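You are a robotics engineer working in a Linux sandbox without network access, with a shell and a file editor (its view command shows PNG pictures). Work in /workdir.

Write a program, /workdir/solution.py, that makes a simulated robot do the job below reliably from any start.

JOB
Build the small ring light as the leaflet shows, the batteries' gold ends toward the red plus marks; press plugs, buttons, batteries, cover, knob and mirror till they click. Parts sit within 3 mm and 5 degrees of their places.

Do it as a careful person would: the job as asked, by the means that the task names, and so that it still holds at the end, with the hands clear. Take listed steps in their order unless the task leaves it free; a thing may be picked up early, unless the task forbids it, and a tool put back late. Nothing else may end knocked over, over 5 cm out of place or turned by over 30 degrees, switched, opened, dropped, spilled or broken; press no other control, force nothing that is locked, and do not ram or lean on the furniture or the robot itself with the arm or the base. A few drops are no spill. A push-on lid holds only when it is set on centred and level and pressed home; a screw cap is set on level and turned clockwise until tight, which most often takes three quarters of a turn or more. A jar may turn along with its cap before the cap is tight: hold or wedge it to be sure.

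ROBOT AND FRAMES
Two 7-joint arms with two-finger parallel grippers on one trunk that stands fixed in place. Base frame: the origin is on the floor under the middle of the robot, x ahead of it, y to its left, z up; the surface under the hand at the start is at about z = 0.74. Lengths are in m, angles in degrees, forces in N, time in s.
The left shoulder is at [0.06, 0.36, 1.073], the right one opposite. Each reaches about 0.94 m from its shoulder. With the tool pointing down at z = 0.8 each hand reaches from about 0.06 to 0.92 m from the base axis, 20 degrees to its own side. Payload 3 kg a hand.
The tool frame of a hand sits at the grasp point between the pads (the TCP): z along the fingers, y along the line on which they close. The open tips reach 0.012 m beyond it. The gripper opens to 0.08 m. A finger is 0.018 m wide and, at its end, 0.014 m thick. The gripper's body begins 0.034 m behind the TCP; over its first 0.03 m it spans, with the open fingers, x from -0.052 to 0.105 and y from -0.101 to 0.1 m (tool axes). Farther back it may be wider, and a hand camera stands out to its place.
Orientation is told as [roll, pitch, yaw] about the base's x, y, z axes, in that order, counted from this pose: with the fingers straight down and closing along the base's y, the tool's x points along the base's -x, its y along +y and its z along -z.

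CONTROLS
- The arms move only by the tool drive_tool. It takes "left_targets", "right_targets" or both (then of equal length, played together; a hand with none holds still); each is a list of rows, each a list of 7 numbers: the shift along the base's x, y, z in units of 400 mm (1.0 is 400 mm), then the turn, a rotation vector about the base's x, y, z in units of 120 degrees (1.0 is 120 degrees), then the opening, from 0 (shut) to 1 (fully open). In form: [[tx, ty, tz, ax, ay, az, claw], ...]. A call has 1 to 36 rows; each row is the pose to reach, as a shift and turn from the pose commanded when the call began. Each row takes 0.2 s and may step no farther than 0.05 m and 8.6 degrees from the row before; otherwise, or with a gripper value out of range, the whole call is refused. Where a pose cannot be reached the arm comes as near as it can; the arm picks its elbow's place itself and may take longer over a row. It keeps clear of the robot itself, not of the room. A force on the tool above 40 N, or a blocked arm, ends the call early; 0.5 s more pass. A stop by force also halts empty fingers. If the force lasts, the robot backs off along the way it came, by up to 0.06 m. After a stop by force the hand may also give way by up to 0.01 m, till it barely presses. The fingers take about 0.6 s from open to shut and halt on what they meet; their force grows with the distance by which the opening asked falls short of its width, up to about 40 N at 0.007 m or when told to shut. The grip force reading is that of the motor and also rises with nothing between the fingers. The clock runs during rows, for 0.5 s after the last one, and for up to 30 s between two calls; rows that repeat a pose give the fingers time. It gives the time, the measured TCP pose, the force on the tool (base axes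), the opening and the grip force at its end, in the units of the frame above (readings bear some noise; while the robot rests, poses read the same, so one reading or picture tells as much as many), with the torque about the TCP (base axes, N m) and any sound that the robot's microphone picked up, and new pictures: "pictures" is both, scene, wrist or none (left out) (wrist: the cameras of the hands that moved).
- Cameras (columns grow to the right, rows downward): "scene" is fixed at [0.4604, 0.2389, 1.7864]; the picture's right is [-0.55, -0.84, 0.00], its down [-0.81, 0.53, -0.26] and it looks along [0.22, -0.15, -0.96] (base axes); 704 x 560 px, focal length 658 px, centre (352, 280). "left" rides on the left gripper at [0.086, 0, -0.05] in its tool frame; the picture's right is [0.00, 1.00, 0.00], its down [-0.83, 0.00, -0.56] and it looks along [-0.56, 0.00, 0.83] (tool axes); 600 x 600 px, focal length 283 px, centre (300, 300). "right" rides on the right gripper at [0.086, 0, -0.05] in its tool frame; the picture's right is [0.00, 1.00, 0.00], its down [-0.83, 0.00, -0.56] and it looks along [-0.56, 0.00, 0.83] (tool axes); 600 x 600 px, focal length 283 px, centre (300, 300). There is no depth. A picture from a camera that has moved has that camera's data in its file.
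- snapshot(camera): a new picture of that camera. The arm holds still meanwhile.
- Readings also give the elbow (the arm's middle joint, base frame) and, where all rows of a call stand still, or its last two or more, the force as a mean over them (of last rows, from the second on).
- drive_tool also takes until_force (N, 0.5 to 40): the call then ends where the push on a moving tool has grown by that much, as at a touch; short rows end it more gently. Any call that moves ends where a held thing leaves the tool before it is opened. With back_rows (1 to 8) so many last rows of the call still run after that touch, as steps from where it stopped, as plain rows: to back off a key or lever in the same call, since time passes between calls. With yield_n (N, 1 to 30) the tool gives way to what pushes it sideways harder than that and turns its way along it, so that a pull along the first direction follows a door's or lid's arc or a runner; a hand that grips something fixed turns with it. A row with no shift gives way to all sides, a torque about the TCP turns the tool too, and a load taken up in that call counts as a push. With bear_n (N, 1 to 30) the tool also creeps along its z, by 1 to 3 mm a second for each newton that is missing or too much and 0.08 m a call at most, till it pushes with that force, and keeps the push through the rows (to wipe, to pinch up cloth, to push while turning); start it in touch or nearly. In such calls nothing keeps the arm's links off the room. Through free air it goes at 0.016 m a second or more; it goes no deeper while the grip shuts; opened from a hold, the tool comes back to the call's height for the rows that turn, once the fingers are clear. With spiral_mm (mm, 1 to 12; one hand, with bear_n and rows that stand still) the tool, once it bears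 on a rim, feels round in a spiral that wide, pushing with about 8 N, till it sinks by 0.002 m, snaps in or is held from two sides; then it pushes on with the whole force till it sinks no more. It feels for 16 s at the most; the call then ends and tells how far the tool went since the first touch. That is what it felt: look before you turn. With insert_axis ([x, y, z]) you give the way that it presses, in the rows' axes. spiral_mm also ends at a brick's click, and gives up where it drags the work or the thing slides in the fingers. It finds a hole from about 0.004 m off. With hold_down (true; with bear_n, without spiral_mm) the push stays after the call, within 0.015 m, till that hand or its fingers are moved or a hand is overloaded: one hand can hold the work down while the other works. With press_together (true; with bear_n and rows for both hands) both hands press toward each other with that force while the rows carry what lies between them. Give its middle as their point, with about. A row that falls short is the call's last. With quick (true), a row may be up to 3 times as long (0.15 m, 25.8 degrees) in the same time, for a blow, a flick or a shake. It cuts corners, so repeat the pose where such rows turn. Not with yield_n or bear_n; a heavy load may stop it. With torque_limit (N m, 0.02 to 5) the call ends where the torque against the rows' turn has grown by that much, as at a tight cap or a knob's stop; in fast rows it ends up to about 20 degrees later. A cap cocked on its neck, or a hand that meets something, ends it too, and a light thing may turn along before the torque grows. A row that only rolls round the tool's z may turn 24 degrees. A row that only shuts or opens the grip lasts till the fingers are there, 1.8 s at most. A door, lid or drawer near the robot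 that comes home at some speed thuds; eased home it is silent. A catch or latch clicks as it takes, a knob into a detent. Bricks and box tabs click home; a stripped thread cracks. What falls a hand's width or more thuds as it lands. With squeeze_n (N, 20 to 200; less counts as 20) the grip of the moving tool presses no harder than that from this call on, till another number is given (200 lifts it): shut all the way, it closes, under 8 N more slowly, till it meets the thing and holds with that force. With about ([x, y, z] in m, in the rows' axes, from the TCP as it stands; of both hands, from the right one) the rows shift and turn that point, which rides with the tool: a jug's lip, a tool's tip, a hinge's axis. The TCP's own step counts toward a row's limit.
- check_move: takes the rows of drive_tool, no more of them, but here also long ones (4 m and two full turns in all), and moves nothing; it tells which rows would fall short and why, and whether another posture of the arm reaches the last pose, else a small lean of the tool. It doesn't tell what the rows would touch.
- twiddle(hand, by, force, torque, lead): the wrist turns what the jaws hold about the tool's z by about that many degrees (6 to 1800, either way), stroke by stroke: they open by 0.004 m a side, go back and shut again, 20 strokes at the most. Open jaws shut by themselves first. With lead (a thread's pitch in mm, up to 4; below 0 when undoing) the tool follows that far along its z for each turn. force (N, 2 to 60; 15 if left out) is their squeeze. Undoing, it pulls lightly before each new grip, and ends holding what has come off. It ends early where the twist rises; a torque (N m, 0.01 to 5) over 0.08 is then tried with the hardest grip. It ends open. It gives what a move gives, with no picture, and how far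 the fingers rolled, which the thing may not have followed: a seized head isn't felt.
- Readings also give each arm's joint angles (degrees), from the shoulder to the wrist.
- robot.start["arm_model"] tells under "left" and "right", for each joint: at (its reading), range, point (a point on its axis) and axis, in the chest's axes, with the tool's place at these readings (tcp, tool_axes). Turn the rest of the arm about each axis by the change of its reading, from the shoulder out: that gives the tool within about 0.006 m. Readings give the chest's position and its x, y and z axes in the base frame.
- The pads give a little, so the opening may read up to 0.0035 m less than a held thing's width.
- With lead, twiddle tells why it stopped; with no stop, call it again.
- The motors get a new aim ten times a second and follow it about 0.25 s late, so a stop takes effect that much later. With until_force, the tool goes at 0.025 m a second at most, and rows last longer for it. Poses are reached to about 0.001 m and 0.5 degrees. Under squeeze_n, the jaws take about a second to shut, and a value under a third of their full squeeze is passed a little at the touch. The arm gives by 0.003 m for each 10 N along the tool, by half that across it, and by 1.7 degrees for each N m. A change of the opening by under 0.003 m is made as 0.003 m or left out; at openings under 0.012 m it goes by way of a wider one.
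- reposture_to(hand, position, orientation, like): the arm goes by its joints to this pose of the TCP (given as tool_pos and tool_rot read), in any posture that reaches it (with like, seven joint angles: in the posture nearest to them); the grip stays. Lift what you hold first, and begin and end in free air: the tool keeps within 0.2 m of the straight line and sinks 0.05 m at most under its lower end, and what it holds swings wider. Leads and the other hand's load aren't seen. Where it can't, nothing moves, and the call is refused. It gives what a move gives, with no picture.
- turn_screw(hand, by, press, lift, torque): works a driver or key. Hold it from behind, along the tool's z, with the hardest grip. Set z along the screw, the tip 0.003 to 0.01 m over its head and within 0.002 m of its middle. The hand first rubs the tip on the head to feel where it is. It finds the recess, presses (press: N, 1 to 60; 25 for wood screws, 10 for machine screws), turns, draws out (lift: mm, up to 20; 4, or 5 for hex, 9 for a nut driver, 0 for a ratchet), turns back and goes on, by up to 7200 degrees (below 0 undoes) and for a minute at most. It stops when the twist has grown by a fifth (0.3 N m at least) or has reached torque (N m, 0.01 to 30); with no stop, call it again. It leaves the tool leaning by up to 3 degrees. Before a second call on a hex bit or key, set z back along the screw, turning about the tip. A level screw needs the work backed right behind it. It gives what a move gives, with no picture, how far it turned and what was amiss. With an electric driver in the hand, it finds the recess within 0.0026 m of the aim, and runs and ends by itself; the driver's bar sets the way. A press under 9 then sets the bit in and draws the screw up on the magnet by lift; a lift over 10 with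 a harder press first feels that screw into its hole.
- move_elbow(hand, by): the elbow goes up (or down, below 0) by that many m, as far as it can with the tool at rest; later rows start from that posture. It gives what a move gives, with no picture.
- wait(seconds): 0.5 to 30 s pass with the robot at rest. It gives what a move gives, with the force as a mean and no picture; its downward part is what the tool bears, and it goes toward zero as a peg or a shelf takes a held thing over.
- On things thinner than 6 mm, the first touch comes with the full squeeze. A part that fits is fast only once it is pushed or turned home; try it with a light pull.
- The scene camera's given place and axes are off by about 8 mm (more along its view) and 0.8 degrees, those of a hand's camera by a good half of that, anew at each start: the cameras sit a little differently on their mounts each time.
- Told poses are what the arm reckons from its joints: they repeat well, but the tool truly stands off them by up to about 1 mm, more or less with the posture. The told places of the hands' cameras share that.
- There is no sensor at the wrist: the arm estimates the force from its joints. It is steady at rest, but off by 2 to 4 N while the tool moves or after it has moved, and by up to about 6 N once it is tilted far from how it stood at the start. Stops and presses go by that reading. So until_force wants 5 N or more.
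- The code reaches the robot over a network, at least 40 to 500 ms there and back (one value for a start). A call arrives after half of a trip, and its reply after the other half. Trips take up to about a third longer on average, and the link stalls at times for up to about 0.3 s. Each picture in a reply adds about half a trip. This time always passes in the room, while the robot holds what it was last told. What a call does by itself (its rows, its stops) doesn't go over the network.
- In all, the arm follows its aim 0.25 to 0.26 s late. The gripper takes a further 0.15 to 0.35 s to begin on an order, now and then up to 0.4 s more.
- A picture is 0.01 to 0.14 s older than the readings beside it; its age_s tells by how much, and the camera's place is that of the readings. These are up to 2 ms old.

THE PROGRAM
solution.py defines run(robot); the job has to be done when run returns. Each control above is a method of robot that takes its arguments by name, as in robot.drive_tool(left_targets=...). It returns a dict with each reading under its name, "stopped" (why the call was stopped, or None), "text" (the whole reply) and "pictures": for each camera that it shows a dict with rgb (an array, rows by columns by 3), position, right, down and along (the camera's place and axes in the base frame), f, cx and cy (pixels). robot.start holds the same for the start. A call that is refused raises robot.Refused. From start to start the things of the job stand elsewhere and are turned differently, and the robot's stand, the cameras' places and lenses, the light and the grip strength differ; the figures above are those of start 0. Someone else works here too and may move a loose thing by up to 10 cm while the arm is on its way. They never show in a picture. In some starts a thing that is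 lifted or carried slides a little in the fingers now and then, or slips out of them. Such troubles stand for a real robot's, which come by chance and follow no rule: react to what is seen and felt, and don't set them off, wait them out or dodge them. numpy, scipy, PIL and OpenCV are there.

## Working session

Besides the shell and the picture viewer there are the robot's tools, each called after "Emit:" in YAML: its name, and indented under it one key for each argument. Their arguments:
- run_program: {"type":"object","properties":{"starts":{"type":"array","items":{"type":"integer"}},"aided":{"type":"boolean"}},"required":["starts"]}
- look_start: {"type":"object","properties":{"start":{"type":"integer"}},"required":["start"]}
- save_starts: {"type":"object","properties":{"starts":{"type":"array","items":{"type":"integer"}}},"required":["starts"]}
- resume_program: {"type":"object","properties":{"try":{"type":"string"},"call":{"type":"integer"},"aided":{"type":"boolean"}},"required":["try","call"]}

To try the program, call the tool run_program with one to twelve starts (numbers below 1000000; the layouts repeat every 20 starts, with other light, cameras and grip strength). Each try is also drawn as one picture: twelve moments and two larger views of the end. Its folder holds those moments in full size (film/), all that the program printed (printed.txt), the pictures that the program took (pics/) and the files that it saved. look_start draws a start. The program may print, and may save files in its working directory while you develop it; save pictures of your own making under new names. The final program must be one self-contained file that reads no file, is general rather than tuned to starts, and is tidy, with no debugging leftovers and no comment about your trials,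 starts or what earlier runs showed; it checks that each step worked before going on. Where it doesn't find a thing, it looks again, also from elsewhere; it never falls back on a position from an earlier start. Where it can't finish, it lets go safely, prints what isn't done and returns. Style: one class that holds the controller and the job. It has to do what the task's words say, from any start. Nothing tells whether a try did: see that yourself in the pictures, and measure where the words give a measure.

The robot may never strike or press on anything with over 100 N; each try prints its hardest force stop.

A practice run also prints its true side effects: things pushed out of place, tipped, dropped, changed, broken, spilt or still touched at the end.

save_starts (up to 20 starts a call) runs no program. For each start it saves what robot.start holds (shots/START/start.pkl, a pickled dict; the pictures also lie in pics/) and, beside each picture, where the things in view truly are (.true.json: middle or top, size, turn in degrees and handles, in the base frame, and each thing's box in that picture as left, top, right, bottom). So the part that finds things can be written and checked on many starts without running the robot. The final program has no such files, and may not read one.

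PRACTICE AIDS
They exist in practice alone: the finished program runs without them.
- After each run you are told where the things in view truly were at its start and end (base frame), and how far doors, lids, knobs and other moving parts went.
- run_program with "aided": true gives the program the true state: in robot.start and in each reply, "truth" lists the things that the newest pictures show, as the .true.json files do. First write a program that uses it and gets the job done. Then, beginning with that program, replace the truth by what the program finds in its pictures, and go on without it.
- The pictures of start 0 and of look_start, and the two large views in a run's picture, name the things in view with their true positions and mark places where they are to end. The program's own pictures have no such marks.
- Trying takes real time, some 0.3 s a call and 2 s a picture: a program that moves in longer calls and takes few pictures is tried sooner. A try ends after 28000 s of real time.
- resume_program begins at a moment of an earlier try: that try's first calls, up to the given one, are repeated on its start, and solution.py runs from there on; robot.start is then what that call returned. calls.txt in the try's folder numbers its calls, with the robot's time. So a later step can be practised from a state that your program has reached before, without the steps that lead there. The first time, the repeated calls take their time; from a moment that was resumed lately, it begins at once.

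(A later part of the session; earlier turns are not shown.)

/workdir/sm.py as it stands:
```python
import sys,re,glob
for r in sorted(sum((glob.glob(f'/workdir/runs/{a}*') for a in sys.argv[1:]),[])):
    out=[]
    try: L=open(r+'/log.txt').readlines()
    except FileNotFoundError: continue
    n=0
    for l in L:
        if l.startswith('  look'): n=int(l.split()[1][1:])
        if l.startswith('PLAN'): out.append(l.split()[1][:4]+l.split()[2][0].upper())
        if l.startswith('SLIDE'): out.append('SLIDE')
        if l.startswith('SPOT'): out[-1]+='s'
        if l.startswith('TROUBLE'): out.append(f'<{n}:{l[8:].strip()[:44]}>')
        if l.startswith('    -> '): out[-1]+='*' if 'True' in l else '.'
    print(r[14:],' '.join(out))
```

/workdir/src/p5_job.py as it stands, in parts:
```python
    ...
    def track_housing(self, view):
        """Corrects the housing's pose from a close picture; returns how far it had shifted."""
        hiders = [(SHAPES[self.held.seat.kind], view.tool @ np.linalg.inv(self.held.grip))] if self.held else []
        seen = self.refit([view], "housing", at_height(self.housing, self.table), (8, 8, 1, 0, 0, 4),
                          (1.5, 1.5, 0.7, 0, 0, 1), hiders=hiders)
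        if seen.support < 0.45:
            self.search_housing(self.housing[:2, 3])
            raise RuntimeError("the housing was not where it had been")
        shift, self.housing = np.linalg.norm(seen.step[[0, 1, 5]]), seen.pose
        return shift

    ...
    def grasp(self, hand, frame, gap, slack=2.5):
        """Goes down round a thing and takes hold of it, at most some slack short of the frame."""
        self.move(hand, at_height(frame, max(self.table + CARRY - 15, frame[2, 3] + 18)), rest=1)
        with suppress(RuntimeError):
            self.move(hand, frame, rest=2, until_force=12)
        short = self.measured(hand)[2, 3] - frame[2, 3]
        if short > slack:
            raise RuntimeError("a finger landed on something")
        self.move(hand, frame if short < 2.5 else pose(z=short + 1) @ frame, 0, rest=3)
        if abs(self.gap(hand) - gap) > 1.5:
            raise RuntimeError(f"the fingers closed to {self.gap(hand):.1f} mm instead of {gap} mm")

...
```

```bash
cd /workdir; python3 sm.py 023 | sed 's/ advance[a-z>_]*>/>/g; s/a finger landed on something/FL/g; s/was not where it had been/NW/g'; t() { grep -n "DROP $2" runs/$1/log.txt | tail -2 | head -1 | cut -d: -f1; }; for a in "023_start92 cover 22" "023_start44 cover 18" "023_start88 battery 42" "023_start112 battery 10"; do set -- $a; echo == $1; tail -n +$(t $1 $2) runs/$1/log.txt | grep -v "park\|  look" | sed 's/ q=.*//; s/  */ /g' | cut -c1-130 | head -$3 | grep -v "^ refit"; done; grep -h "force on" runs/023_start92/log.txt | cut -c1-300; grep -n "force" runs/023_start92/calls.txt | head
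```

```text
023_start101 boarL. boarL <20:DROP board> boarL boarL. boarL. plugL* plugL* plugL <39:DROP plug> plugL* diffR <45:DROP diffuser> diffL <48:FL> diffL <50:FL> diffR <52:the fingers closed to 26.6 mm instead of 24.> diffLs. diffL. diffR. diffR. buttR* buttR* buttR* battL* battL.* mirrR* knobL <87:DROP knob> knobL knobL* coveR*
023_start112 boarL. boarL <20:DROP board> boarL. boarL <27:DROP board> boarL. plugL* plugL* plugL* diffR. diffR <47:DROP diffuser> diffL diffL. diffR. buttR* buttR* buttL* battL <69:DROP battery> battL <73:the battery NW advanc> battL <77:the battery NW advanc> battL <92:the battery NW advanc> battL <96:the battery NW advanc> battL <100:the battery NW advanc> battL <104:the battery NW advanc> battL <108:the battery NW advanc> battL <112:the battery NW advanc> battL <116:the battery NW advanc> battL <120:the battery NW advanc>
023_start44 boarL. boarL. boarL.. plugL* plugL* plugL <34:DROP plug> plugL plugL* diffR. diffR <46:DROP diffuser> diffL diffR....... diffL <60:the diffuser NW advan> diffL <68:DROP diffuser> diffL diffL... buttR <81:DROP button> buttL buttL* buttR* buttR* battL* battL.* mirrR* knobL* coveRs. coveL <110:DROP cover> coveL coveL <116:FL> coveL <118:FL> coveL <120:FL> coveL <122:FL> coveL <124:FL> coveL <126:FL> coveL <128:FL>
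023_start85 boarL. boarL. boarL. plugL* plugL* plugL* diffR. diffR. diffR. buttR* buttR* buttR* battL* battL.* mirrR <64:DROP mirror> mirrL mirrL....... <70:the mirror does not go into its seat>....... <71:the mirror does not go into its seat>....... <72:the mirror does not go into its seat>s. mirrL* knobL* coveR*
023_start88 boarL. boarL. boarL. plugL* plugL* plugL* diffR. diffR <41:the right hand did not arrive: stopped in ro> diffR. diffL diffL....... <51:the diffuser does not go into its seat advan>. buttR* buttR* buttR* battL* battL <67:DROP battery> battL <71:the battery NW advanc> battL <75:the battery NW advanc> battL battLs <82:the left hand did not arrive: out of reach a> <82:there is no free spot for the battery advanc> <82:there is no free spot for the battery advanc> <82:there is no free spot for the battery advanc> <82:there is no free spot for the battery advanc> <82:there is no free spot for the battery advanc> <82:there is no free spot for the battery set_do> <82:the left hand did not arrive: out of reach s>
023_start91 boarL. boarL. boarL. plugL* plugL* plugL* diffR. diffR. diffR. buttR* buttR* buttR <55:DROP button> buttL buttLs. buttL* battL* battL.* mirrR* knobL* coveR*
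023_start92 <8:the pictures of the housing do not agree adv> boarL. boarL <38:DROP board> boarL. boarL. plugL* plugL <52:DROP plug> plugL plugL <57:FL> plugL* plugL* diffR. diffR. diffR. buttR* buttR...* buttL* battL* battL.* mirrR <92:DROP mirror> mirrL mirrL* knobL* coveR <103:DROP cover> coveL coveL <108:FL> coveL <110:FL> coveL <112:FL> coveL <114:FL> coveL <116:FL> coveL <118:FL> coveL <120:FL> coveL <122:FL> coveL <124:FL>
023_start95 boarL. boarL. boarL. plugL* plugL* plugL* diffR. diffR. diffR. buttR* buttR* buttR* battL* battL.* mirrR* knobL <67:DROP knob> knobL...* coveR*
== 023_start92
DROP cover [414.3 35.2 802.0 y5.8 s0.0] [407.7 77.5 802.0 y5.2 s0.1] in housing [-111.95 -0.28] gap 0.0
TROUBLE DROP cover advance>place>travel>sweep
 find cover [369.8 5.0 743.7 y-0.1 s0.0] 1.31
PLAN cover left cost 1.0 at [369.8 5.0 758.5 y-0.1 s0.0] makeshift False cpu 0.0
 FALLEN [369.9 0.5 737.9 y-0.2 s0.0] up [-0. -0. 1.] sup 0.59
PLAN cover left cost 54.0 at [369.9 0.5 752.7 y-0.2 s0.0] makeshift False cpu 0.0
 FALLEN [371.9 2.2 736.7 y3.8 s7.5] up [-0.06 -0.11 0.99] sup 0.60
 grasp off [ 0.02 -0.69 6.49] gap 72.0 F [-1.6 -1.9 1.8] grip 0.0
TROUBLE a finger landed on something advance>pick>grasp>grasp
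PLAN cover left cost 175.1 at [371.7 1.7 751.4 y3.8 s0.0] makeshift False cpu 0.0
 FALLEN [371.6 2.0 736.5 y3.8 s7.5] up [-0.06 -0.11 0.99] sup 0.55
 grasp off [ 0.16 -0.56 6.79] gap 72.0 F [-1.2 -1.7 1.8] grip 0.2
TROUBLE a finger landed on something advance>pick>grasp>grasp
PLAN cover left cost 200.1 at [371.3 1.6 751.2 y3.8 s0.0] makeshift False cpu 0.0
 FALLEN [372.1 2.1 736.4 y3.8 s7.5] up [-0.06 -0.11 0.99] sup 0.55
 grasp off [-0.01 0.27 6.89] gap 72.0 F [-1. -1.4 2. ] grip 0.1
TROUBLE a finger landed on something advance>pick>grasp>grasp
PLAN cover left cost 225.1 at [371.8 1.6 751.1 y3.8 s0.0] makeshift False cpu 0.0
== 023_start44
DROP cover [571.9 29.5 802.1 y-2.5 s0.0] [644.5 58.4 802.1 y-5.4 s0.1] in housing [-46.08 40.11] gap 0.0
TROUBLE DROP cover advance>place>travel>sweep
 find cover [572.6 9.5 743.8 y168.0 s0.0] 1.40
PLAN cover left cost 77.4 at [572.6 9.5 758.6 y-12.0 s0.0] makeshift False cpu 0.0
 FALLEN [570.7 9.7 751.7 y171.7 s19.6] up [-0.11 -0.32 0.94] sup 0.93
PLAN cover left cost 77.5 at [570.3 8.3 765.8 y-8.3 s0.0] makeshift False cpu 0.0
 FALLEN [570.5 9.8 751.6 y171.7 s19.6] up [-0.11 -0.32 0.94] sup 0.93
 grasp off [-1.03 -0.52 6.97] gap 72.8 F [-1. -0.2 0.9] grip 0.1
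TROUBLE a finger landed on something advance>pick>grasp>grasp
PLAN cover left cost 102.5 at [570.1 8.4 765.7 y-8.3 s0.0] makeshift False cpu 0.0
 FALLEN [570.4 9.8 751.7 y171.6 s19.6] up [-0.11 -0.32 0.94] sup 0.93
 grasp off [ 0.77 -0.39 7.07] gap 72.8 F [0.3 0.2 1.1] grip 0.1
TROUBLE a finger landed on something advance>pick>grasp>grasp
PLAN cover left cost 127.5 at [570.0 8.5 765.8 y-8.4 s0.0] makeshift False cpu 0.0
== 023_start88
DROP battery [490.7 49.3 801.8 y-94.1 s0.0] [490.6 48.3 801.9 y-94.1 s0.2] in housing [-103.01 -1.04] gap 0.0
TROUBLE DROP battery advance>place>travel>sweep
 find battery [497.2 62.0 747.2 y-17.6 s0.0] 1.41
PLAN battery left cost 60.5 at [497.2 62.0 764.2 y-107.6 s0.0] makeshift False cpu 0.0
 FALLEN [482.3 60.1 768.0 y-18.4 s4.1] up [-0.02 -0.07 1. ] sup 0.28
TROUBLE the battery was not where it had been advance>pick>track_part
 find battery [486.9 57.6 761.2 y-19.5 s0.0] 1.37
PLAN battery left cost 1.5 at [486.9 57.6 778.2 y-109.5 s0.0] makeshift False cpu 0.0
 FALLEN [485.0 54.4 761.1 y-19.0 s3.1] up [-0.02 -0.05 1. ] sup 0.16
TROUBLE the battery was not where it had been advance>pick>track_part
 find battery [498.5 59.5 747.2 y-9.4 s0.0] 1.32
PLAN battery left cost 85.4 at [498.5 59.5 764.2 y-99.4 s0.0] makeshift False cpu 0.1
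 FALLEN [493.0 64.2 759.2 y3.3 s39.1] up [-0.38 -0.5 0.78] sup 0.77
PLAN battery left cost 81.2 at [491.1 61.7 773.5 y-86.7 s0.0] makeshift False cpu 0.0
 FALLEN [493.0 64.5 759.3 y3.2 s39.1] up [-0.38 -0.5 0.78] sup 0.80
 grasp off [-0.1 -0.37 4.63] gap 13.2 F [ 0.8 -1.3 4.1] grip 36.1
SPOT [400.0 -20.0 739.8 y30.0 s0.0] hand [398.7 -17.8 762.4 y-60.0 s25.0] cpu 1.5
 lower [397.2 -15.4 759.9 y-59.6 s34.2] 9.4(1.5,-0.7)F3
TROUBLE the left hand did not arrive: out of reach advance>place>set_down>lower>lower>settle>move>move
TROUBLE there is no free spot for the battery advance>place>set_down>free_spot>free_spot
TROUBLE there is no free spot for the battery advance>place>set_down>free_spot>free_spot
TROUBLE there is no free spot for the battery advance>place>set_down>free_spot>free_spot
TROUBLE there is no free spot for the battery advance>place>set_down>free_spot>free_spot
TROUBLE there is no free spot for the battery advance>place>set_down>free_spot>free_spot
TROUBLE there is no free spot for the battery set_down>free_spot>free_spot
 lower [398.6 -16.1 759.9 y-59.7 s32.8] 44.5(-0.6,0.4)F2 41.9(0.2,-0.5)F3 39.1(0.1,-0.6)F3 36.1(0.2,-0.6)F4 32.7(-0.8,0.2)F3 30.2(
TROUBLE the left hand did not arrive: out of reach set_down_here>lower>lower>move>move
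 heard thud in sweep
END
== 023_start112
DROP battery [445.9 60.8 802.1 y-90.5 s0.0] [445.8 60.1 802.9 y-90.3 s0.3] in housing [-121.11 -0.68] gap 0.0
TROUBLE DROP battery advance>place>travel>sweep
 find battery [456.7 77.0 747.4 y-19.4 s0.0] 1.35
PLAN battery left cost 45.4 at [456.7 77.0 764.4 y-109.4 s0.0] makeshift False cpu 0.1
 FALLEN [440.1 73.1 771.5 y-17.7 s0.0] up [-0. -0. 1.] sup 0.24
TROUBLE the battery was not where it had been advance>pick>track_part
 find battery [455.4 76.6 747.4 y-20.9 s0.0] 1.35
PLAN battery left cost 70.4 at [455.4 76.6 764.4 y-110.9 s0.0] makeshift False cpu 0.1
```

```bash
cd /workdir; ls; cat build.sh; wc -l src/*; cat src/p1_shapes.py src/p2_see.py
```

```text
__pycache__
build.sh
dev
lg.sh
old
pics
runs
shots
sm.py
solution.py
src
start0
tmp
#!/bin/bash
cd /workdir
if [ "$1" = final ]; then cat src/p*.py > solution.py; elif [ -n "$1" ]; then cat src/p*.py dev/tail.py dev/$1.py > solution.py; else cat src/p*.py dev/tail.py > solution.py; fi
python3 -m py_compile solution.py && wc -l solution.py
  130 src/p1_shapes.py
  367 src/p2_see.py
  140 src/p3_find.py
  270 src/p4_move.py
  347 src/p5_job.py
 1254 total
"""Builds the small ring light from the parts on the two trays.

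Lengths are in mm and angles in degrees. Poses are 4 x 4 matrices in the base frame. Things are
described as lists of convex pieces, each with a colour; they are found by matching these models
against the pictures of the hand cameras.
"""
from contextlib import contextmanager, suppress
from types import SimpleNamespace as Record

import cv2
import numpy as np
from scipy.optimize import linear_sum_assignment
from scipy.spatial.transform import Rotation


def pose(x=0.0, y=0.0, z=0.0, yaw=0.0, pitch=0.0, roll=0.0):
    matrix = np.eye(4)
    matrix[:3, :3] = Rotation.from_euler("ZYX", [yaw, pitch, roll], degrees=True).as_matrix()
    matrix[:3, 3] = x, y, z
    return matrix


def moved(frame, points):
    return np.asarray(points, float) @ frame[:3, :3].T + frame[:3, 3]


def nudged(frame, step, axes=np.eye(3)):
    """The frame, shifted and turned in place by six numbers that count along the given axes."""
    result = frame.copy()
    result[:3, 3] += axes @ step[:3]
    result[:3, :3] = Rotation.from_rotvec(axes @ step[3:], degrees=True).as_matrix() @ frame[:3, :3]
    return result


def heading(frame):
    return np.degrees(np.arctan2(-frame[0, 1], frame[1, 1]))


def slant(frame):
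    return np.degrees(np.arccos(np.clip(frame[2, 2], -1, 1)))


def wrapped(angle, period=360.0):
    return (angle + period / 2) % period - period / 2


def polar(radius, angle):
    return np.stack([radius * np.cos(np.radians(angle)), radius * np.sin(np.radians(angle))], -1)


def prism(corners, low, high):
    return np.array([(x, y, z) for z in (low, high) for x, y in corners], float)


def box(x0, x1, y0, y1, low, high):
    return prism([(x0, y0), (x1, y0), (x1, y1), (x0, y1)], low, high)


def disc(radius, low, high, at=(0, 0), sides=36):
    return prism(polar(radius, np.arange(sides) * 360 / sides) + at, low, high)


def arc(inner, outer, half_angle, low, high):
    cuts = np.linspace(-half_angle, half_angle, int(half_angle / 2.5) + 1)
    return [prism(np.r_[polar(inner, pair), polar(outer, pair[::-1])], low, high) for pair in zip(cuts, cuts[1:])]


def coloured(colour, pieces):
    return [(colour, piece) for piece in pieces]


def housing_shape():
    """Origin on the table under the ring's middle; the handle points along -x."""
    sides, posts = (1, -1), (0, 120, 240)
    plate = [box(-175.6, -82.2, -36.5, 36.5, 1.3, 5), box(-100, -78, -30, 30, 1.3, 4.5)]
    marks = [box(x - a, x + a, -8 - b, -8 + b, 5, 5.7) for x in (-103, -121)
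             for a, b in ((4.4, 1.1), (1.1, 4.4))]
    ring = arc(50, 82, 180, 1.3, 5) + arc(50, 51.8, 180, 1.3, 11.4) + arc(80.2, 82, 180, 1.3, 11.4)
    spokes = [moved(pose(yaw=a), box(0, 50.5, -4.7, 4.7, 1.3, 7.2)) for a in posts]
    hub = [disc(14, 1.3, 10.8), disc(3.5, 1.3, 19.3, sides=12)]
    walls = [wall * (1, side, 1) for side in sides for wall in (
        box(-133, -91, 26.5, 29.3, 1.3, 25.2), box(-133, -130, 12.5, 29.3, 1.3, 25.2),
        box(-94, -91, 12.5, 29.3, 1.3, 25.2))]
    pins = [np.r_[disc(4, 15, 24.9, polar(66, a), 16), disc(2.7, 15, 26.6, polar(66, a), 16)]
            for a in posts]
    return (coloured("black", plate) + coloured("red", marks) + coloured("black", ring + spokes + hub)
            + [("steel", disc(7.9, 9.3, 9.4, (-156, 0))), (None, disc(3.3, 9.4, 17.5, (-156, 0), 12))]
            + coloured("black", walls) + coloured("gold", pins))


def part_shapes():
    """Origins lie under the middle of each part; curved parts bulge along +x."""
    bow = lambda inner, outer, low, high: [piece - (66, 0, 0) for piece in arc(inner, outer, 55.5, low, high)]
    lamps = [moved(pose(-66, yaw=side * angle), box(r - 2.05, r + 2.05, -2.15, 2.15, 3.8, 3.9))
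             for r in (60, 72) for side in (1, -1) for angle in range(11, 44, 8)]
    rod = lambda y0, y1: disc(7.1, y0, y1, (0, 7.2))[:, [0, 2, 1]]
    slab = lambda inset, low, high: np.concatenate(
        [disc(2.8, low, high, (i * (20.9 - inset), j * (29.3 - inset)), 12)
         for i in (1, -1) for j in (1, -1)])
    return {
        "board": coloured("green", bow(53.2, 78.4, 0, 3)) + coloured("yellow", lamps)
        + [("black", box(-6, 6, -8, 8, 3, 10))],
        "plug": [("red", disc(8.2, 1.5, 8.7)), ("hole", disc(4.3, 8.6, 8.7))],
        "diffuser": coloured("shade", bow(53.5, 54.8, 0, 12.2) + bow(77.2, 78.5, 0, 12.2))
        + coloured("white", map(np.vstack, zip(bow(53.5, 78.5, 11.2, 12.2), bow(55.1, 77.3, 12.2, 13.2)))),
        "button": [("tan", np.r_[disc(10.85, 0, 8.3), disc(9.85, 8.3, 9.7)])],
        "battery": [("gold", rod(-24.2, -9.3)), ("blue", rod(-9.3, 24.5))],
        "mirror": [("tan", np.r_[disc(24.7, 0.2, 9.5, sides=60), disc(24.3, 9.5, 10, sides=60)]),
                   ("glass", disc(22.7, 9.5, 9.6, sides=60))],
        "knob": [("pink", np.r_[disc(10.6, 0, 12), disc(9.9, 12, 13.2)])],
        "cover": [("grey", np.r_[slab(0.1, 0, 8), slab(0.7, 8, 9)])],
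    }


def pad_shape(gap):
    """The two dark finger pads, in the hand's frame."""
    g = gap / 2
    pad = np.r_[box(-9.56, 9.56, g, g + 8.97, -9.69, 4.67), box(-6.54, 6.54, g, g + 8.97, -12, -9.69)]
    return [(colour, piece * (1, side, 1)) for side in (1, -1)
            for colour, piece in (("pad", pad), (None, box(-9, 9, g - 2.5, g + 0.5, -10, 6)))]


def hand_shape(gap):
    """What the hand may hide in its own camera's picture, in the hand's frame."""
    g = gap / 2
    finger = (box(-10, 10, g - 0.5, g + 15, -12, 9.5),
              np.r_[box(-10, 10, g + 5, g + 16, 8, 9), box(-11.5, 11.5, g + 12, g + 26, 25, 30)],
              box(-12, 12, g + 5, g + 28, 26, 42))
    return coloured(None, [piece * (1, side, 1) for side in (1, -1) for piece in finger]
                    + [box(-24, 24, -100, 100, 34, 60)])


def round_the_ring(first, height):
    return [pose(yaw=first + turn) @ pose(66, 0, height) for turn in (0, 120, 240)]


def facts(colours, low, high, period, grip, gap, release, seats=(), turn=360, snug=0, stand=0):
    """What is known about a kind of thing.

    colours, low, high: the colours of its outline, and the heights of its near and far edges
    period: the turn after which it looks the same, 0 if it is round
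    grip: the hand's frame while it holds the thing; gap: the opening that is read then
    release: the opening that lets it go in its seat
    seats: its places on the housing; turn: the step between the ways it may be put there
    snug: the depth over which it has to be pressed till it clicks
    stand: the height of its rest on the tray
    """
    return Record(**locals())


PARTS = {  # in the order of the leaflet
    "board": facts(["green"], 0, 3, 360, pose(z=16.5), 15, 22, round_the_ring(60, 4.8), stand=8),
    "plug": facts(["red"], 1.6, 8.6, 0, pose(z=15.5), 15.8, 22.5, round_the_ring(0, 7.2), 180, 8.5),
    "diffuser": facts(["white"], 0, 12.6, 360, pose(-0.9, 0, 18.5, 90), 24.8, 33, round_the_ring(60, 7.1)),
    "button": facts(["tan"], 0, 9, 0, pose(z=15.3), 21.1, 29, round_the_ring(0, 20.9), 30, 1.5),
    "battery": facts(["gold", "blue"], 4.4, 10, 360, pose(z=17, yaw=90), 13.2, 18.5,
                     [pose(-103, 0, 9.6), pose(-121, 0, 9.6)], snug=6, stand=3.7),
    "mirror": facts(["tan"], 0, 9.5, 0, pose(z=15.2), 49.1, 57, [pose(0, 0, 11.3)], 30, 2),
    "knob": facts(["pink"], 0, 12.5, 0, pose(z=17), 20.2, 28, [pose(-156, 0, 10)], 180, 1.5),
    "cover": facts(["grey"], 0, 8.5, 180, pose(z=14.8), 63.3, 73, [pose(-112, 0, 19)], 180, 2.5),
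}
RESTS = {"board": [box(-10, 9, -2.5, 2.5, -8, 0), box(-27, 5, 31.5, 36.5, -8, 0), box(-27, 5, -36.5, -31.5, -8, 0)],
         "battery": [box(-10.5, 10.5, 16, 21, -3.7, 5), box(-10.5, 10.5, -21, -16, -3.7, 5)]}  # fixed to the tray
TUMBLERS = ("plug", "button", "knob")  # the parts that can be stood up again when they have fallen over
THINGS = dict(PARTS, housing=facts(["black"], 1, 9, 360, pose(66, 0, 14.8, 90), 34.3, 44))
SHAPES = dict(part_shapes(), housing=housing_shape())

# For each colour, the mix of red, green and blue that drops when one steps off it.
CONTRAST = {"black": (-1, -1, -1), "pad": (-1, -1, -1), "hole": (-1, -1, -1), "steel": (1, 1, 1),
            "white": (1, 1, 1), "green": (-1, 1, 0), "yellow": (1, 0, 0), "red": (1, -1, 0),
            "pink": (1, -1, 0), "tan": (1, -1, 0), "glass": (-1, 1, 0), "gold": (1, 0, -1),
            "blue": (-1, 0, 1), "grey": (0, 0, 0), "shade": (0, 0, 0)}

# For each colour, the least and the most of log(red/green), log(blue/green) and log(brightness),
# all against the table top.
TINTS = {"black": ((-2, -2, -6), (2, 2, -1.3)), "green": ((-3, -3, -3), (-0.45, -0.15, 1)),
         "red": ((0.7, -3, -3), (4, 0.05, 1)), "pink": ((0.3, 0.08, -2), (0.95, 0.4, 1)),
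         "tan": ((0.1, -0.6, -1.5), (0.5, -0.1, 0.3)), "gold": ((0, -4, -2), (0.6, -0.55, 1)),
         "blue": ((-3, 0.3, -2.5), (0.1, 3, 1)), "grey": ((-0.1, -0.05, -1.3), (0.05, 0.12, 0)),
         "white": ((-0.11, -0.08, -0.9), (0.04, 0.1, 1)), "tray": ((-0.3, -0.1, -1.2), (-0.15, 0.05, 0.3)),
         "rim": ((-1, -0.5, -3), (-0.13, 0.05, 0.3)),
         "table": ((-0.05, -0.08, -1.1), (0.07, 0.06, 0.4))}

# The camera on a hand. A hand's frame is level when its fingers point down; they close along y.
LENS = np.eye(4)
LENS[:3] = [[0, 0.8274, 0.5616, -86], [1, 0, 0, 0], [0, 0.5616, -0.8274, 50]]
GAMMA = 2.2
BODY = np.array([(x, y, 34) for x in np.linspace(-105, 52, 12) for y in np.linspace(-101, 101, 15)])

SIDES = {"left": 1, "right": -1}
SHOULDERS = {hand: np.array([60, 360 * side, 1073]) for hand, side in SIDES.items()}
PARKED = {hand: pose(410, 340 * side, 1020) for hand, side in SIDES.items()}
PARKED_JOINTS = [3, -30, 0, 153, 0, 57, 3]
TABLE, TRAY_FLOOR, TRAY_RIM, LEAFLET_SLOPE = 740, 3.6, 14, 3
HOUSING_TOP = 29  # a part that is this high above the table touches nothing on the housing
MARGIN = 9  # how much wider than a part the fingers open to take it
PATIENCE = 24  # how many steps may pass without a seat being filled
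CARRY = 62  # the height above the table at which a hand travels
REACH = 785  # how far from its shoulder a level hand works

# Charts of the table are arrays with one entry for each point of this grid.
CELL = 2
GRID = np.stack(np.mgrid[200:1200:CELL, -800:800:CELL], -1).astype(float)


def likeness(tint, colour):
    least, most = np.array(TINTS[colour], np.float32)
    excess = np.maximum(np.maximum(least - tint[..., :3], tint[..., :3] - most), 0) / (0.04, 0.04, 0.2)
    return np.exp(-(excess ** 2).sum(-1)).astype(np.float32)


def cells(points):
    index = np.round((points[..., :2] - GRID[0, 0]) / CELL).astype(int)
    return tuple(np.clip(index[..., i], 0, GRID.shape[i] - 1) for i in (0, 1))


def stamp(chart, points, value):
    """Fills the convex hull of some points on a chart of the table."""
    cv2.fillConvexPoly(chart, cv2.convexHull(np.transpose(cells(points)[::-1]).astype(np.int32)), value)


def depth_in(mask):
    """How far each point of a chart lies inside a mask."""
    return cv2.distanceTransform(mask.astype(np.uint8), cv2.DIST_L2, 5) * CELL


def wide_part(mask, width):
    """What is left of a mask without the bits that are narrower along y than a width."""
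    return cv2.morphologyEx(mask.astype(np.uint8), cv2.MORPH_OPEN, np.ones((1, width // CELL | 1))) > 0


def corners_of(shape):
    return np.concatenate([piece for _, piece in shape])


def finger_points(gap):
    """Points on the underside of the fingers, in the hand's frame."""
    return np.array([(x, side * (gap / 2 + y), -12) for side in (1, -1) for x in (-9, -3, 3, 9)
                     for y in (0, 3, 6, 9, 11.5, 14)])


def bearing(hand, point):
    x, y = point[:2] - SHOULDERS[hand][:2]
    return np.degrees(np.arctan2(y, x))


def coordinates(hand, frame):
    """A hand's frame as six numbers, the yaw counted within the range of the wrist."""
    yaw, pitch, roll = Rotation.from_matrix(frame[:3, :3]).as_euler("ZYX", degrees=True)
    middle = bearing(hand, frame[:3, 3]) - 45 * SIDES[hand]
    return np.r_[frame[:3, 3], middle + wrapped(yaw - middle), pitch, roll]


def path(hand, start, goal):
    """Frames that lead along a straight line, in steps that the arm takes as rows."""
    first, last = coordinates(hand, start), coordinates(hand, goal)
    steps = int(max(np.linalg.norm((last - first)[:3]) / 45, abs(last - first)[3:].sum() / 7.5)) + 1
    return [pose(*numbers) for numbers in np.linspace(first, last, steps + 1)[1:]]


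def at_height(frame, height):
    return pose(z=height - frame[2, 3]) @ frame


def level_poses(kind, frame):
    """The level poses that may stand for a thing when a level hand is to take it.

    A round part on its side is taken deeper, and with its top toward the hand's camera.
    """
    known, (x, y, _) = THINGS[kind], frame[:3, 2]
    yaws = heading(frame) + np.arange(0, 360, known.period or 15)
    if kind in TUMBLERS and np.hypot(x, y) > 0.6:
        yaws = [np.degrees(np.arctan2(-y, -x))]
    base = moved(frame, (0, 0, known.high / 2)) - (0, 0, known.high / 2 + 4 * (x * x + y * y))
    return [pose(*base, yaw) for yaw in yaws]


def leaning_grip(part, grip, frame):
    """The grip on a part that a hand at a frame has taken askew.

    The hand can't lean enough to undo a large tilt; such a part is let go where it topples upright.
    """
    x, _, z = moved(pose(yaw=-heading(frame)), part.pose[:3, 2])
    tilt = wrapped(np.degrees(np.arctan2(-x, z)) - 90) + 90
    lean, depth = np.interp(tilt, (-25, 25, 90, 180), (-25, 25, 50, 72)), grip[2, 3] - PARTS[part.kind].high / 2
    grip = grip @ pose(z=-depth, pitch=lean) @ pose(z=depth)
    return pose(z=max(9 - moved(grip, BODY)[:, 2].min(), 0)) @ grip


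class RingLightBuilder:
    """Drives the robot and does the job. A step that goes amiss raises RuntimeError and is tried anew."""

    def __init__(self, robot):
        self.robot, self.reply = robot, robot.start
        self.aim = {hand: self.measured(hand) for hand in SIDES}
        self.opening = {hand: 80 for hand in SIDES}
        self.mount = {"left": LENS, "right": LENS, "above": pose(roll=180)}
        self.white = {}
        self.table = TABLE
        self.ground = np.full(GRID.shape[:2], -1, np.float32)  # the height of free, flat ground, else -1
        self.fixed = np.zeros(GRID.shape[:2], np.float32)  # the height of tray rims and of the leaflet
        self.tops = self.fixed  # the same, with what else the gripper's body has to stay above
        self.housing = None
        self.first_heading = None  # that of the housing, once the table has been surveyed
        self.seats = [Record(kind=kind, pose=seat, filled=False) for kind in PARTS for seat in PARTS[kind].seats]
        self.loose = []
        self.held = None
        self.clicked = False
        self.last_seen = {}
        self.fallen = set()  # the kinds of which a part has slipped out of the fingers
        self.failed_grasps = []

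    # ---------------------------------------------------------------- matching shapes to pictures

    def make_view(self, hand, reply):
        picture = reply["pictures"][hand]
        u, _, v = np.linalg.svd(np.transpose([picture["right"], picture["down"], picture["along"]]))
        tool = np.eye(4)
        tool[:3, :3] = u @ v @ LENS[:3, :3].T
        tool[:3, 3] = np.multiply(reply[hand + "_tool_pos"], 1000)
        rgb = np.asarray(picture["rgb"], np.float32)
        return Record(hand=hand, tool=tool, gap=reply[hand + "_finger_gap"] * 1000, f=picture["f"],
                      centre=np.array([picture["cx"], picture["cy"]]) - 0.5,
                      rgb=cv2.GaussianBlur(rgb, (0, 0), 0.6),
                      light=cv2.GaussianBlur((rgb / 255) ** GAMMA, (0, 0), 0.6))

    def project(self, view, points):
        """Pixels and depths of points."""
        camera = view.tool @ self.mount[view.hand]
        local = (points - camera[:3, 3]) @ camera[:3, :3]
        depth = local[..., 2]
        return local[..., :2] / np.maximum(depth, 1)[..., None] * view.f + view.centre, depth

    def outline(self, view, shape, frame, hiders):
        """Points on the visible colour borders of a shape, with their pixels, normals and colours."""
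        corners = corners_of(shape)
        pixels, depth = self.project(view, moved(frame, corners))
        size = np.array(view.rgb.shape[1::-1])
        low, high = np.clip(pixels.min(0) - 8, 0, size), np.clip(pixels.max(0) + 8, 0, size)
        labels = np.zeros(((high - low) * 3 + 4).astype(int)[::-1], np.uint8)
        colours = sorted({colour for colour, _ in shape if colour})
        borders = [np.zeros((0, 3), int)]

        def paint(pieces, uv, distance, own):
            """Paints the pieces from low to high, and from far to near."""
            ends = np.cumsum([len(piece) for _, piece in pieces])
            layers = [(round(piece[:, 2].max()), -distance[end - len(piece):end].mean(), end - len(piece), end, colour)
                      for (colour, piece), end in zip(pieces, ends)]
            for _, _, first, end, colour in sorted(layers):
                span = slice(first, end)
                if distance[span].min() > 5:
                    hull = cv2.convexHull(uv[span].astype(np.float32), returnPoints=False)[:, 0] + span.start
                    label = colours.index(colour) + 1 if own and colour else 255
                    cv2.fillConvexPoly(labels, np.round((uv[hull] - low) * 48).astype(np.int32), label, 8, 4)
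                    if label < 255:
                        borders.append(np.c_[hull, np.roll(hull, -1), np.full(len(hull), label)])

        paint(shape, pixels, depth, True)
        for pieces, place in hiders:
            paint(pieces, *self.project(view, moved(place, corners_of(pieces))), False)
        a, b, label = np.concatenate(borders).T
        length = np.linalg.norm(pixels[b] - pixels[a], axis=1)
        ends = np.r_[0, np.cumsum(length)]
        along = np.arange(1, ends[-1], 2.0)
        i = np.searchsorted(ends, along) - 1
        a, b, label, share = a[i], b[i], label[i], (along - ends[i]) / length[i]
        tangent = (pixels[b] - pixels[a]) / length[i, None]
        spot, normal = pixels[a] + (pixels[b] - pixels[a]) * share[:, None], tangent[:, ::-1] * (1, -1)

        def beside(offset):
            cell = np.round((spot + normal * offset - low) * 3).astype(int)
            cell = np.clip(cell, 0, np.array(labels.shape[::-1]) - 1)
            return labels[cell[:, 1], cell[:, 0]]

        outside = beside(0.6)
        keep = (((spot > 6) & (spot < size - 7)).all(1) & (beside(-0.6) == label) & (beside(-1.8) == label)
                & (outside != label) & (outside != 255) & (beside(2.5) == outside) & (beside(4) != 255))
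        share = (share * depth[a] / (share * depth[a] + (1 - share) * depth[b]))[:, None]
        points = corners[a] * (1 - share) + corners[b] * share
        colours = np.array(colours)[label - 1]
        keep &= (colours != "black") | (points[:, 2] > 2.5)  # lower edges blend into their own shadow
        return points[keep], spot[keep], normal[keep], colours[keep]

    def match(self, view, shape, frame, hiders, reach):
        """Looks across the shape's outline for the picture's edges, up to reach pixels away."""
        points, spot, normal, colours = self.outline(view, shape, frame, hiders)
        if len(points) == 0:
            return Record(view=view, points=points, pixels=spot, normal=normal, expected=0)
        steps = np.arange(-reach - 2, reach + 2.01, 0.25)
        grid = (spot[:, None] + normal[:, None] * steps[:, None]).astype(np.float32)
        mix = np.array([CONTRAST[colour] for colour in colours], np.float32)
        mix /= np.maximum(np.linalg.norm(mix, axis=1, keepdims=True), 1)

        def drop(image):
            profile = cv2.remap(image, grid[..., 0], grid[..., 1], cv2.INTER_CUBIC, borderMode=cv2.BORDER_REPLICATE)
            return profile[:, :-6] - profile[:, 6:]

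        change, sharp = drop(view.rgb) * self.white[view.hand][1] / self.white[view.hand], drop(view.light)
        strength = np.where(mix.any(1)[:, None], np.einsum("nsc,nc->ns", change, mix), np.linalg.norm(change, axis=2))
        steps, rows = steps[3:-3], np.arange(len(points))
        best = np.argmax(strength * np.exp(-0.22 * (steps / reach) ** 2) * (abs(steps) <= reach), 1)
        strong = strength[rows, best] > 4
        sharp = np.einsum("nsc,nc->ns", sharp, sharp[rows, best])  # along the step in colour that is really there
        for _ in range(6):
            best = np.clip(best + np.argmax([sharp[rows, best + k] for k in (-1, 0, 1)], 0) - 1, 1, len(steps) - 2)
        before, peak, after = (sharp[rows, best + k] for k in (-1, 0, 1))
        found = strong & (peak >= before) & (peak >= after)
        offset = steps[best] + 0.125 * (before - after) / np.minimum(before - 2 * peak + after, -1e-9)
        return Record(view=view, points=points[found], pixels=(spot + normal * offset[:, None])[found],
                      normal=normal[found], expected=len(points))

    def misfit(self, match, frame):
        return ((self.project(match.view, moved(frame, match.points))[0] - match.pixels) * match.normal).sum(1)

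    def confirmed(self, match, frame):
        """The share of an outline that lies on the picture's edges."""
        return np.sum(abs(self.misfit(match, frame)) < 0.9) / max(match.expected, 30)

    @staticmethod
    def solve(errors, guess, spread, scale):
        """Robust least squares for numbers that are expected to lie within their spread of zero."""
        for _ in range(3):
            error = errors(guess)
            slope = np.stack([(errors(guess + step) - error) * 100 for step in np.eye(len(guess)) / 100], 1)
            weighted = slope.T / (1 + (error / scale) ** 2) / (12 * scale ** 2)
            guess = guess - np.linalg.solve(weighted @ slope + np.diag(spread ** -2),
                                            weighted @ error + guess * spread ** -2)
        return guess

    def shape_of(self, kind):
        """The model of a thing; that of the housing comes with the parts that are in it."""
        shape = list(SHAPES[kind])
        for seat in self.seats:
            if kind == "housing" and seat.filled:
                exact = seat.kind in ("button", "mirror", "knob")
                shape += [(colour if exact else None, moved(seat.pose, piece)) for colour, piece in SHAPES[seat.kind]]
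        return shape

    def fit(self, views, kind, frame, spread, reaches, hiders=(), axes=np.eye(3), step=np.zeros(6)):
        """Refines a thing's pose; support is the share of its outline that the pictures confirm."""
        shape = self.shape_of(kind)
        spread = np.maximum(np.multiply(spread, (1, 1, 1, 1, 1, THINGS[kind].period > 0)), 1e-3)
        for reach in reaches:
            matches = [self.match(view, shape, nudged(frame, step, axes),
                                  [*hiders, (hand_shape(view.gap), view.tool)], reach) for view in views]
            errors = lambda x: np.concatenate([self.misfit(m, nudged(frame, x, axes)) for m in matches])
            step = self.solve(errors, step, spread, reach / 3)
        frame = nudged(frame, step, axes)
        shares = [self.confirmed(match, frame) for match in matches]
        return Record(kind=kind, pose=frame, step=step, support=min(np.mean(shares), min(shares) + 0.2))

    def refit(self, views, kind, frame, wide, narrow, starts=(np.zeros(6),), **options):
        """Fits a thing that may have shifted; where it clearly has not, its known pose keeps its weight."""
        best = self.fit(views, kind, frame, narrow, (5, 3, 2, 1.5), **options)
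        for start in starts:
            if best.support > 0.82:
                break
            rough = self.fit(views, kind, frame, wide, (9, 5, 3, 2), step=np.array(start, float), **options).step
            spread = np.where(abs(rough) > 2.5 * np.maximum(narrow, (0, 0, 0.6, 1, 1, 0.6)), wide, narrow)
            trial = self.fit(views, kind, frame, spread, (3, 2, 1.5), step=rough * (spread > 0.5), **options)
            if trial.support > best.support + 0.04:
                best = trial
        return best

    def rough_mount(self, hand, views):
        """Shifts a camera on its hand till the dark finger pads fit, which are the same in all its pictures."""
        view, self.mount[hand] = views[0], LENS
        brightness = cv2.GaussianBlur(np.max([view.rgb[..., 1] for view in views], 0), (0, 0), 1)
        points, _, normal, _ = self.outline(view, pad_shape(view.gap), view.tool, [])
        shifts = np.mgrid[-10:11, -10:11, -28:29].reshape(3, -1).T @ LENS[:3, :3].T
        pixels = self.project(view, moved(view.tool, points[::3] - shifts[:, None]))[0]
        outer, inner = (cv2.remap(brightness, (pixels + side * normal[::3]).astype(np.float32), None, cv2.INTER_LINEAR,
                                  borderMode=cv2.BORDER_REPLICATE) for side in (2, -2))
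        contrast = np.clip(np.log((outer + 9) / (inner + 9)), 0, 1).sum(1)
        self.mount[hand] = pose(*shifts[np.argmax(contrast)]) @ LENS

    def adjust_mount(self, hand, views, housing):
        """Finds just how a camera sits on its hand from pictures of the housing and the finger pads."""
        spread = np.array([8, 8, 8, 1, 1, 1, 20, 20, 2, 1e-3, 1e-3, 5])
        numbers = np.r_[(self.mount[hand] - LENS)[:3, 3], np.zeros(9)]

        def placed(x):
            self.mount[hand] = nudged(LENS, x[:6])
            return nudged(housing, x[6:])

        def errors(x):
            frame = placed(x)
            return np.concatenate([self.misfit(m, frame) for m in matches]
                                  + [self.misfit(m, m.view.tool) for m in pads])

        for reach in (14, 9, 9, 6, 4, 3, 2, 1.5):
            frame = placed(numbers)
            matches = [self.match(v, SHAPES["housing"], frame, [(hand_shape(v.gap), v.tool)], reach) for v in views]
            pads = [self.match(v, pad_shape(v.gap), v.tool, [], min(reach, 4)) for v in views]
            numbers = self.solve(errors, numbers, spread, reach / 3)
        frame = placed(numbers)
        return frame, min(self.confirmed(match, frame) for match in matches)
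```

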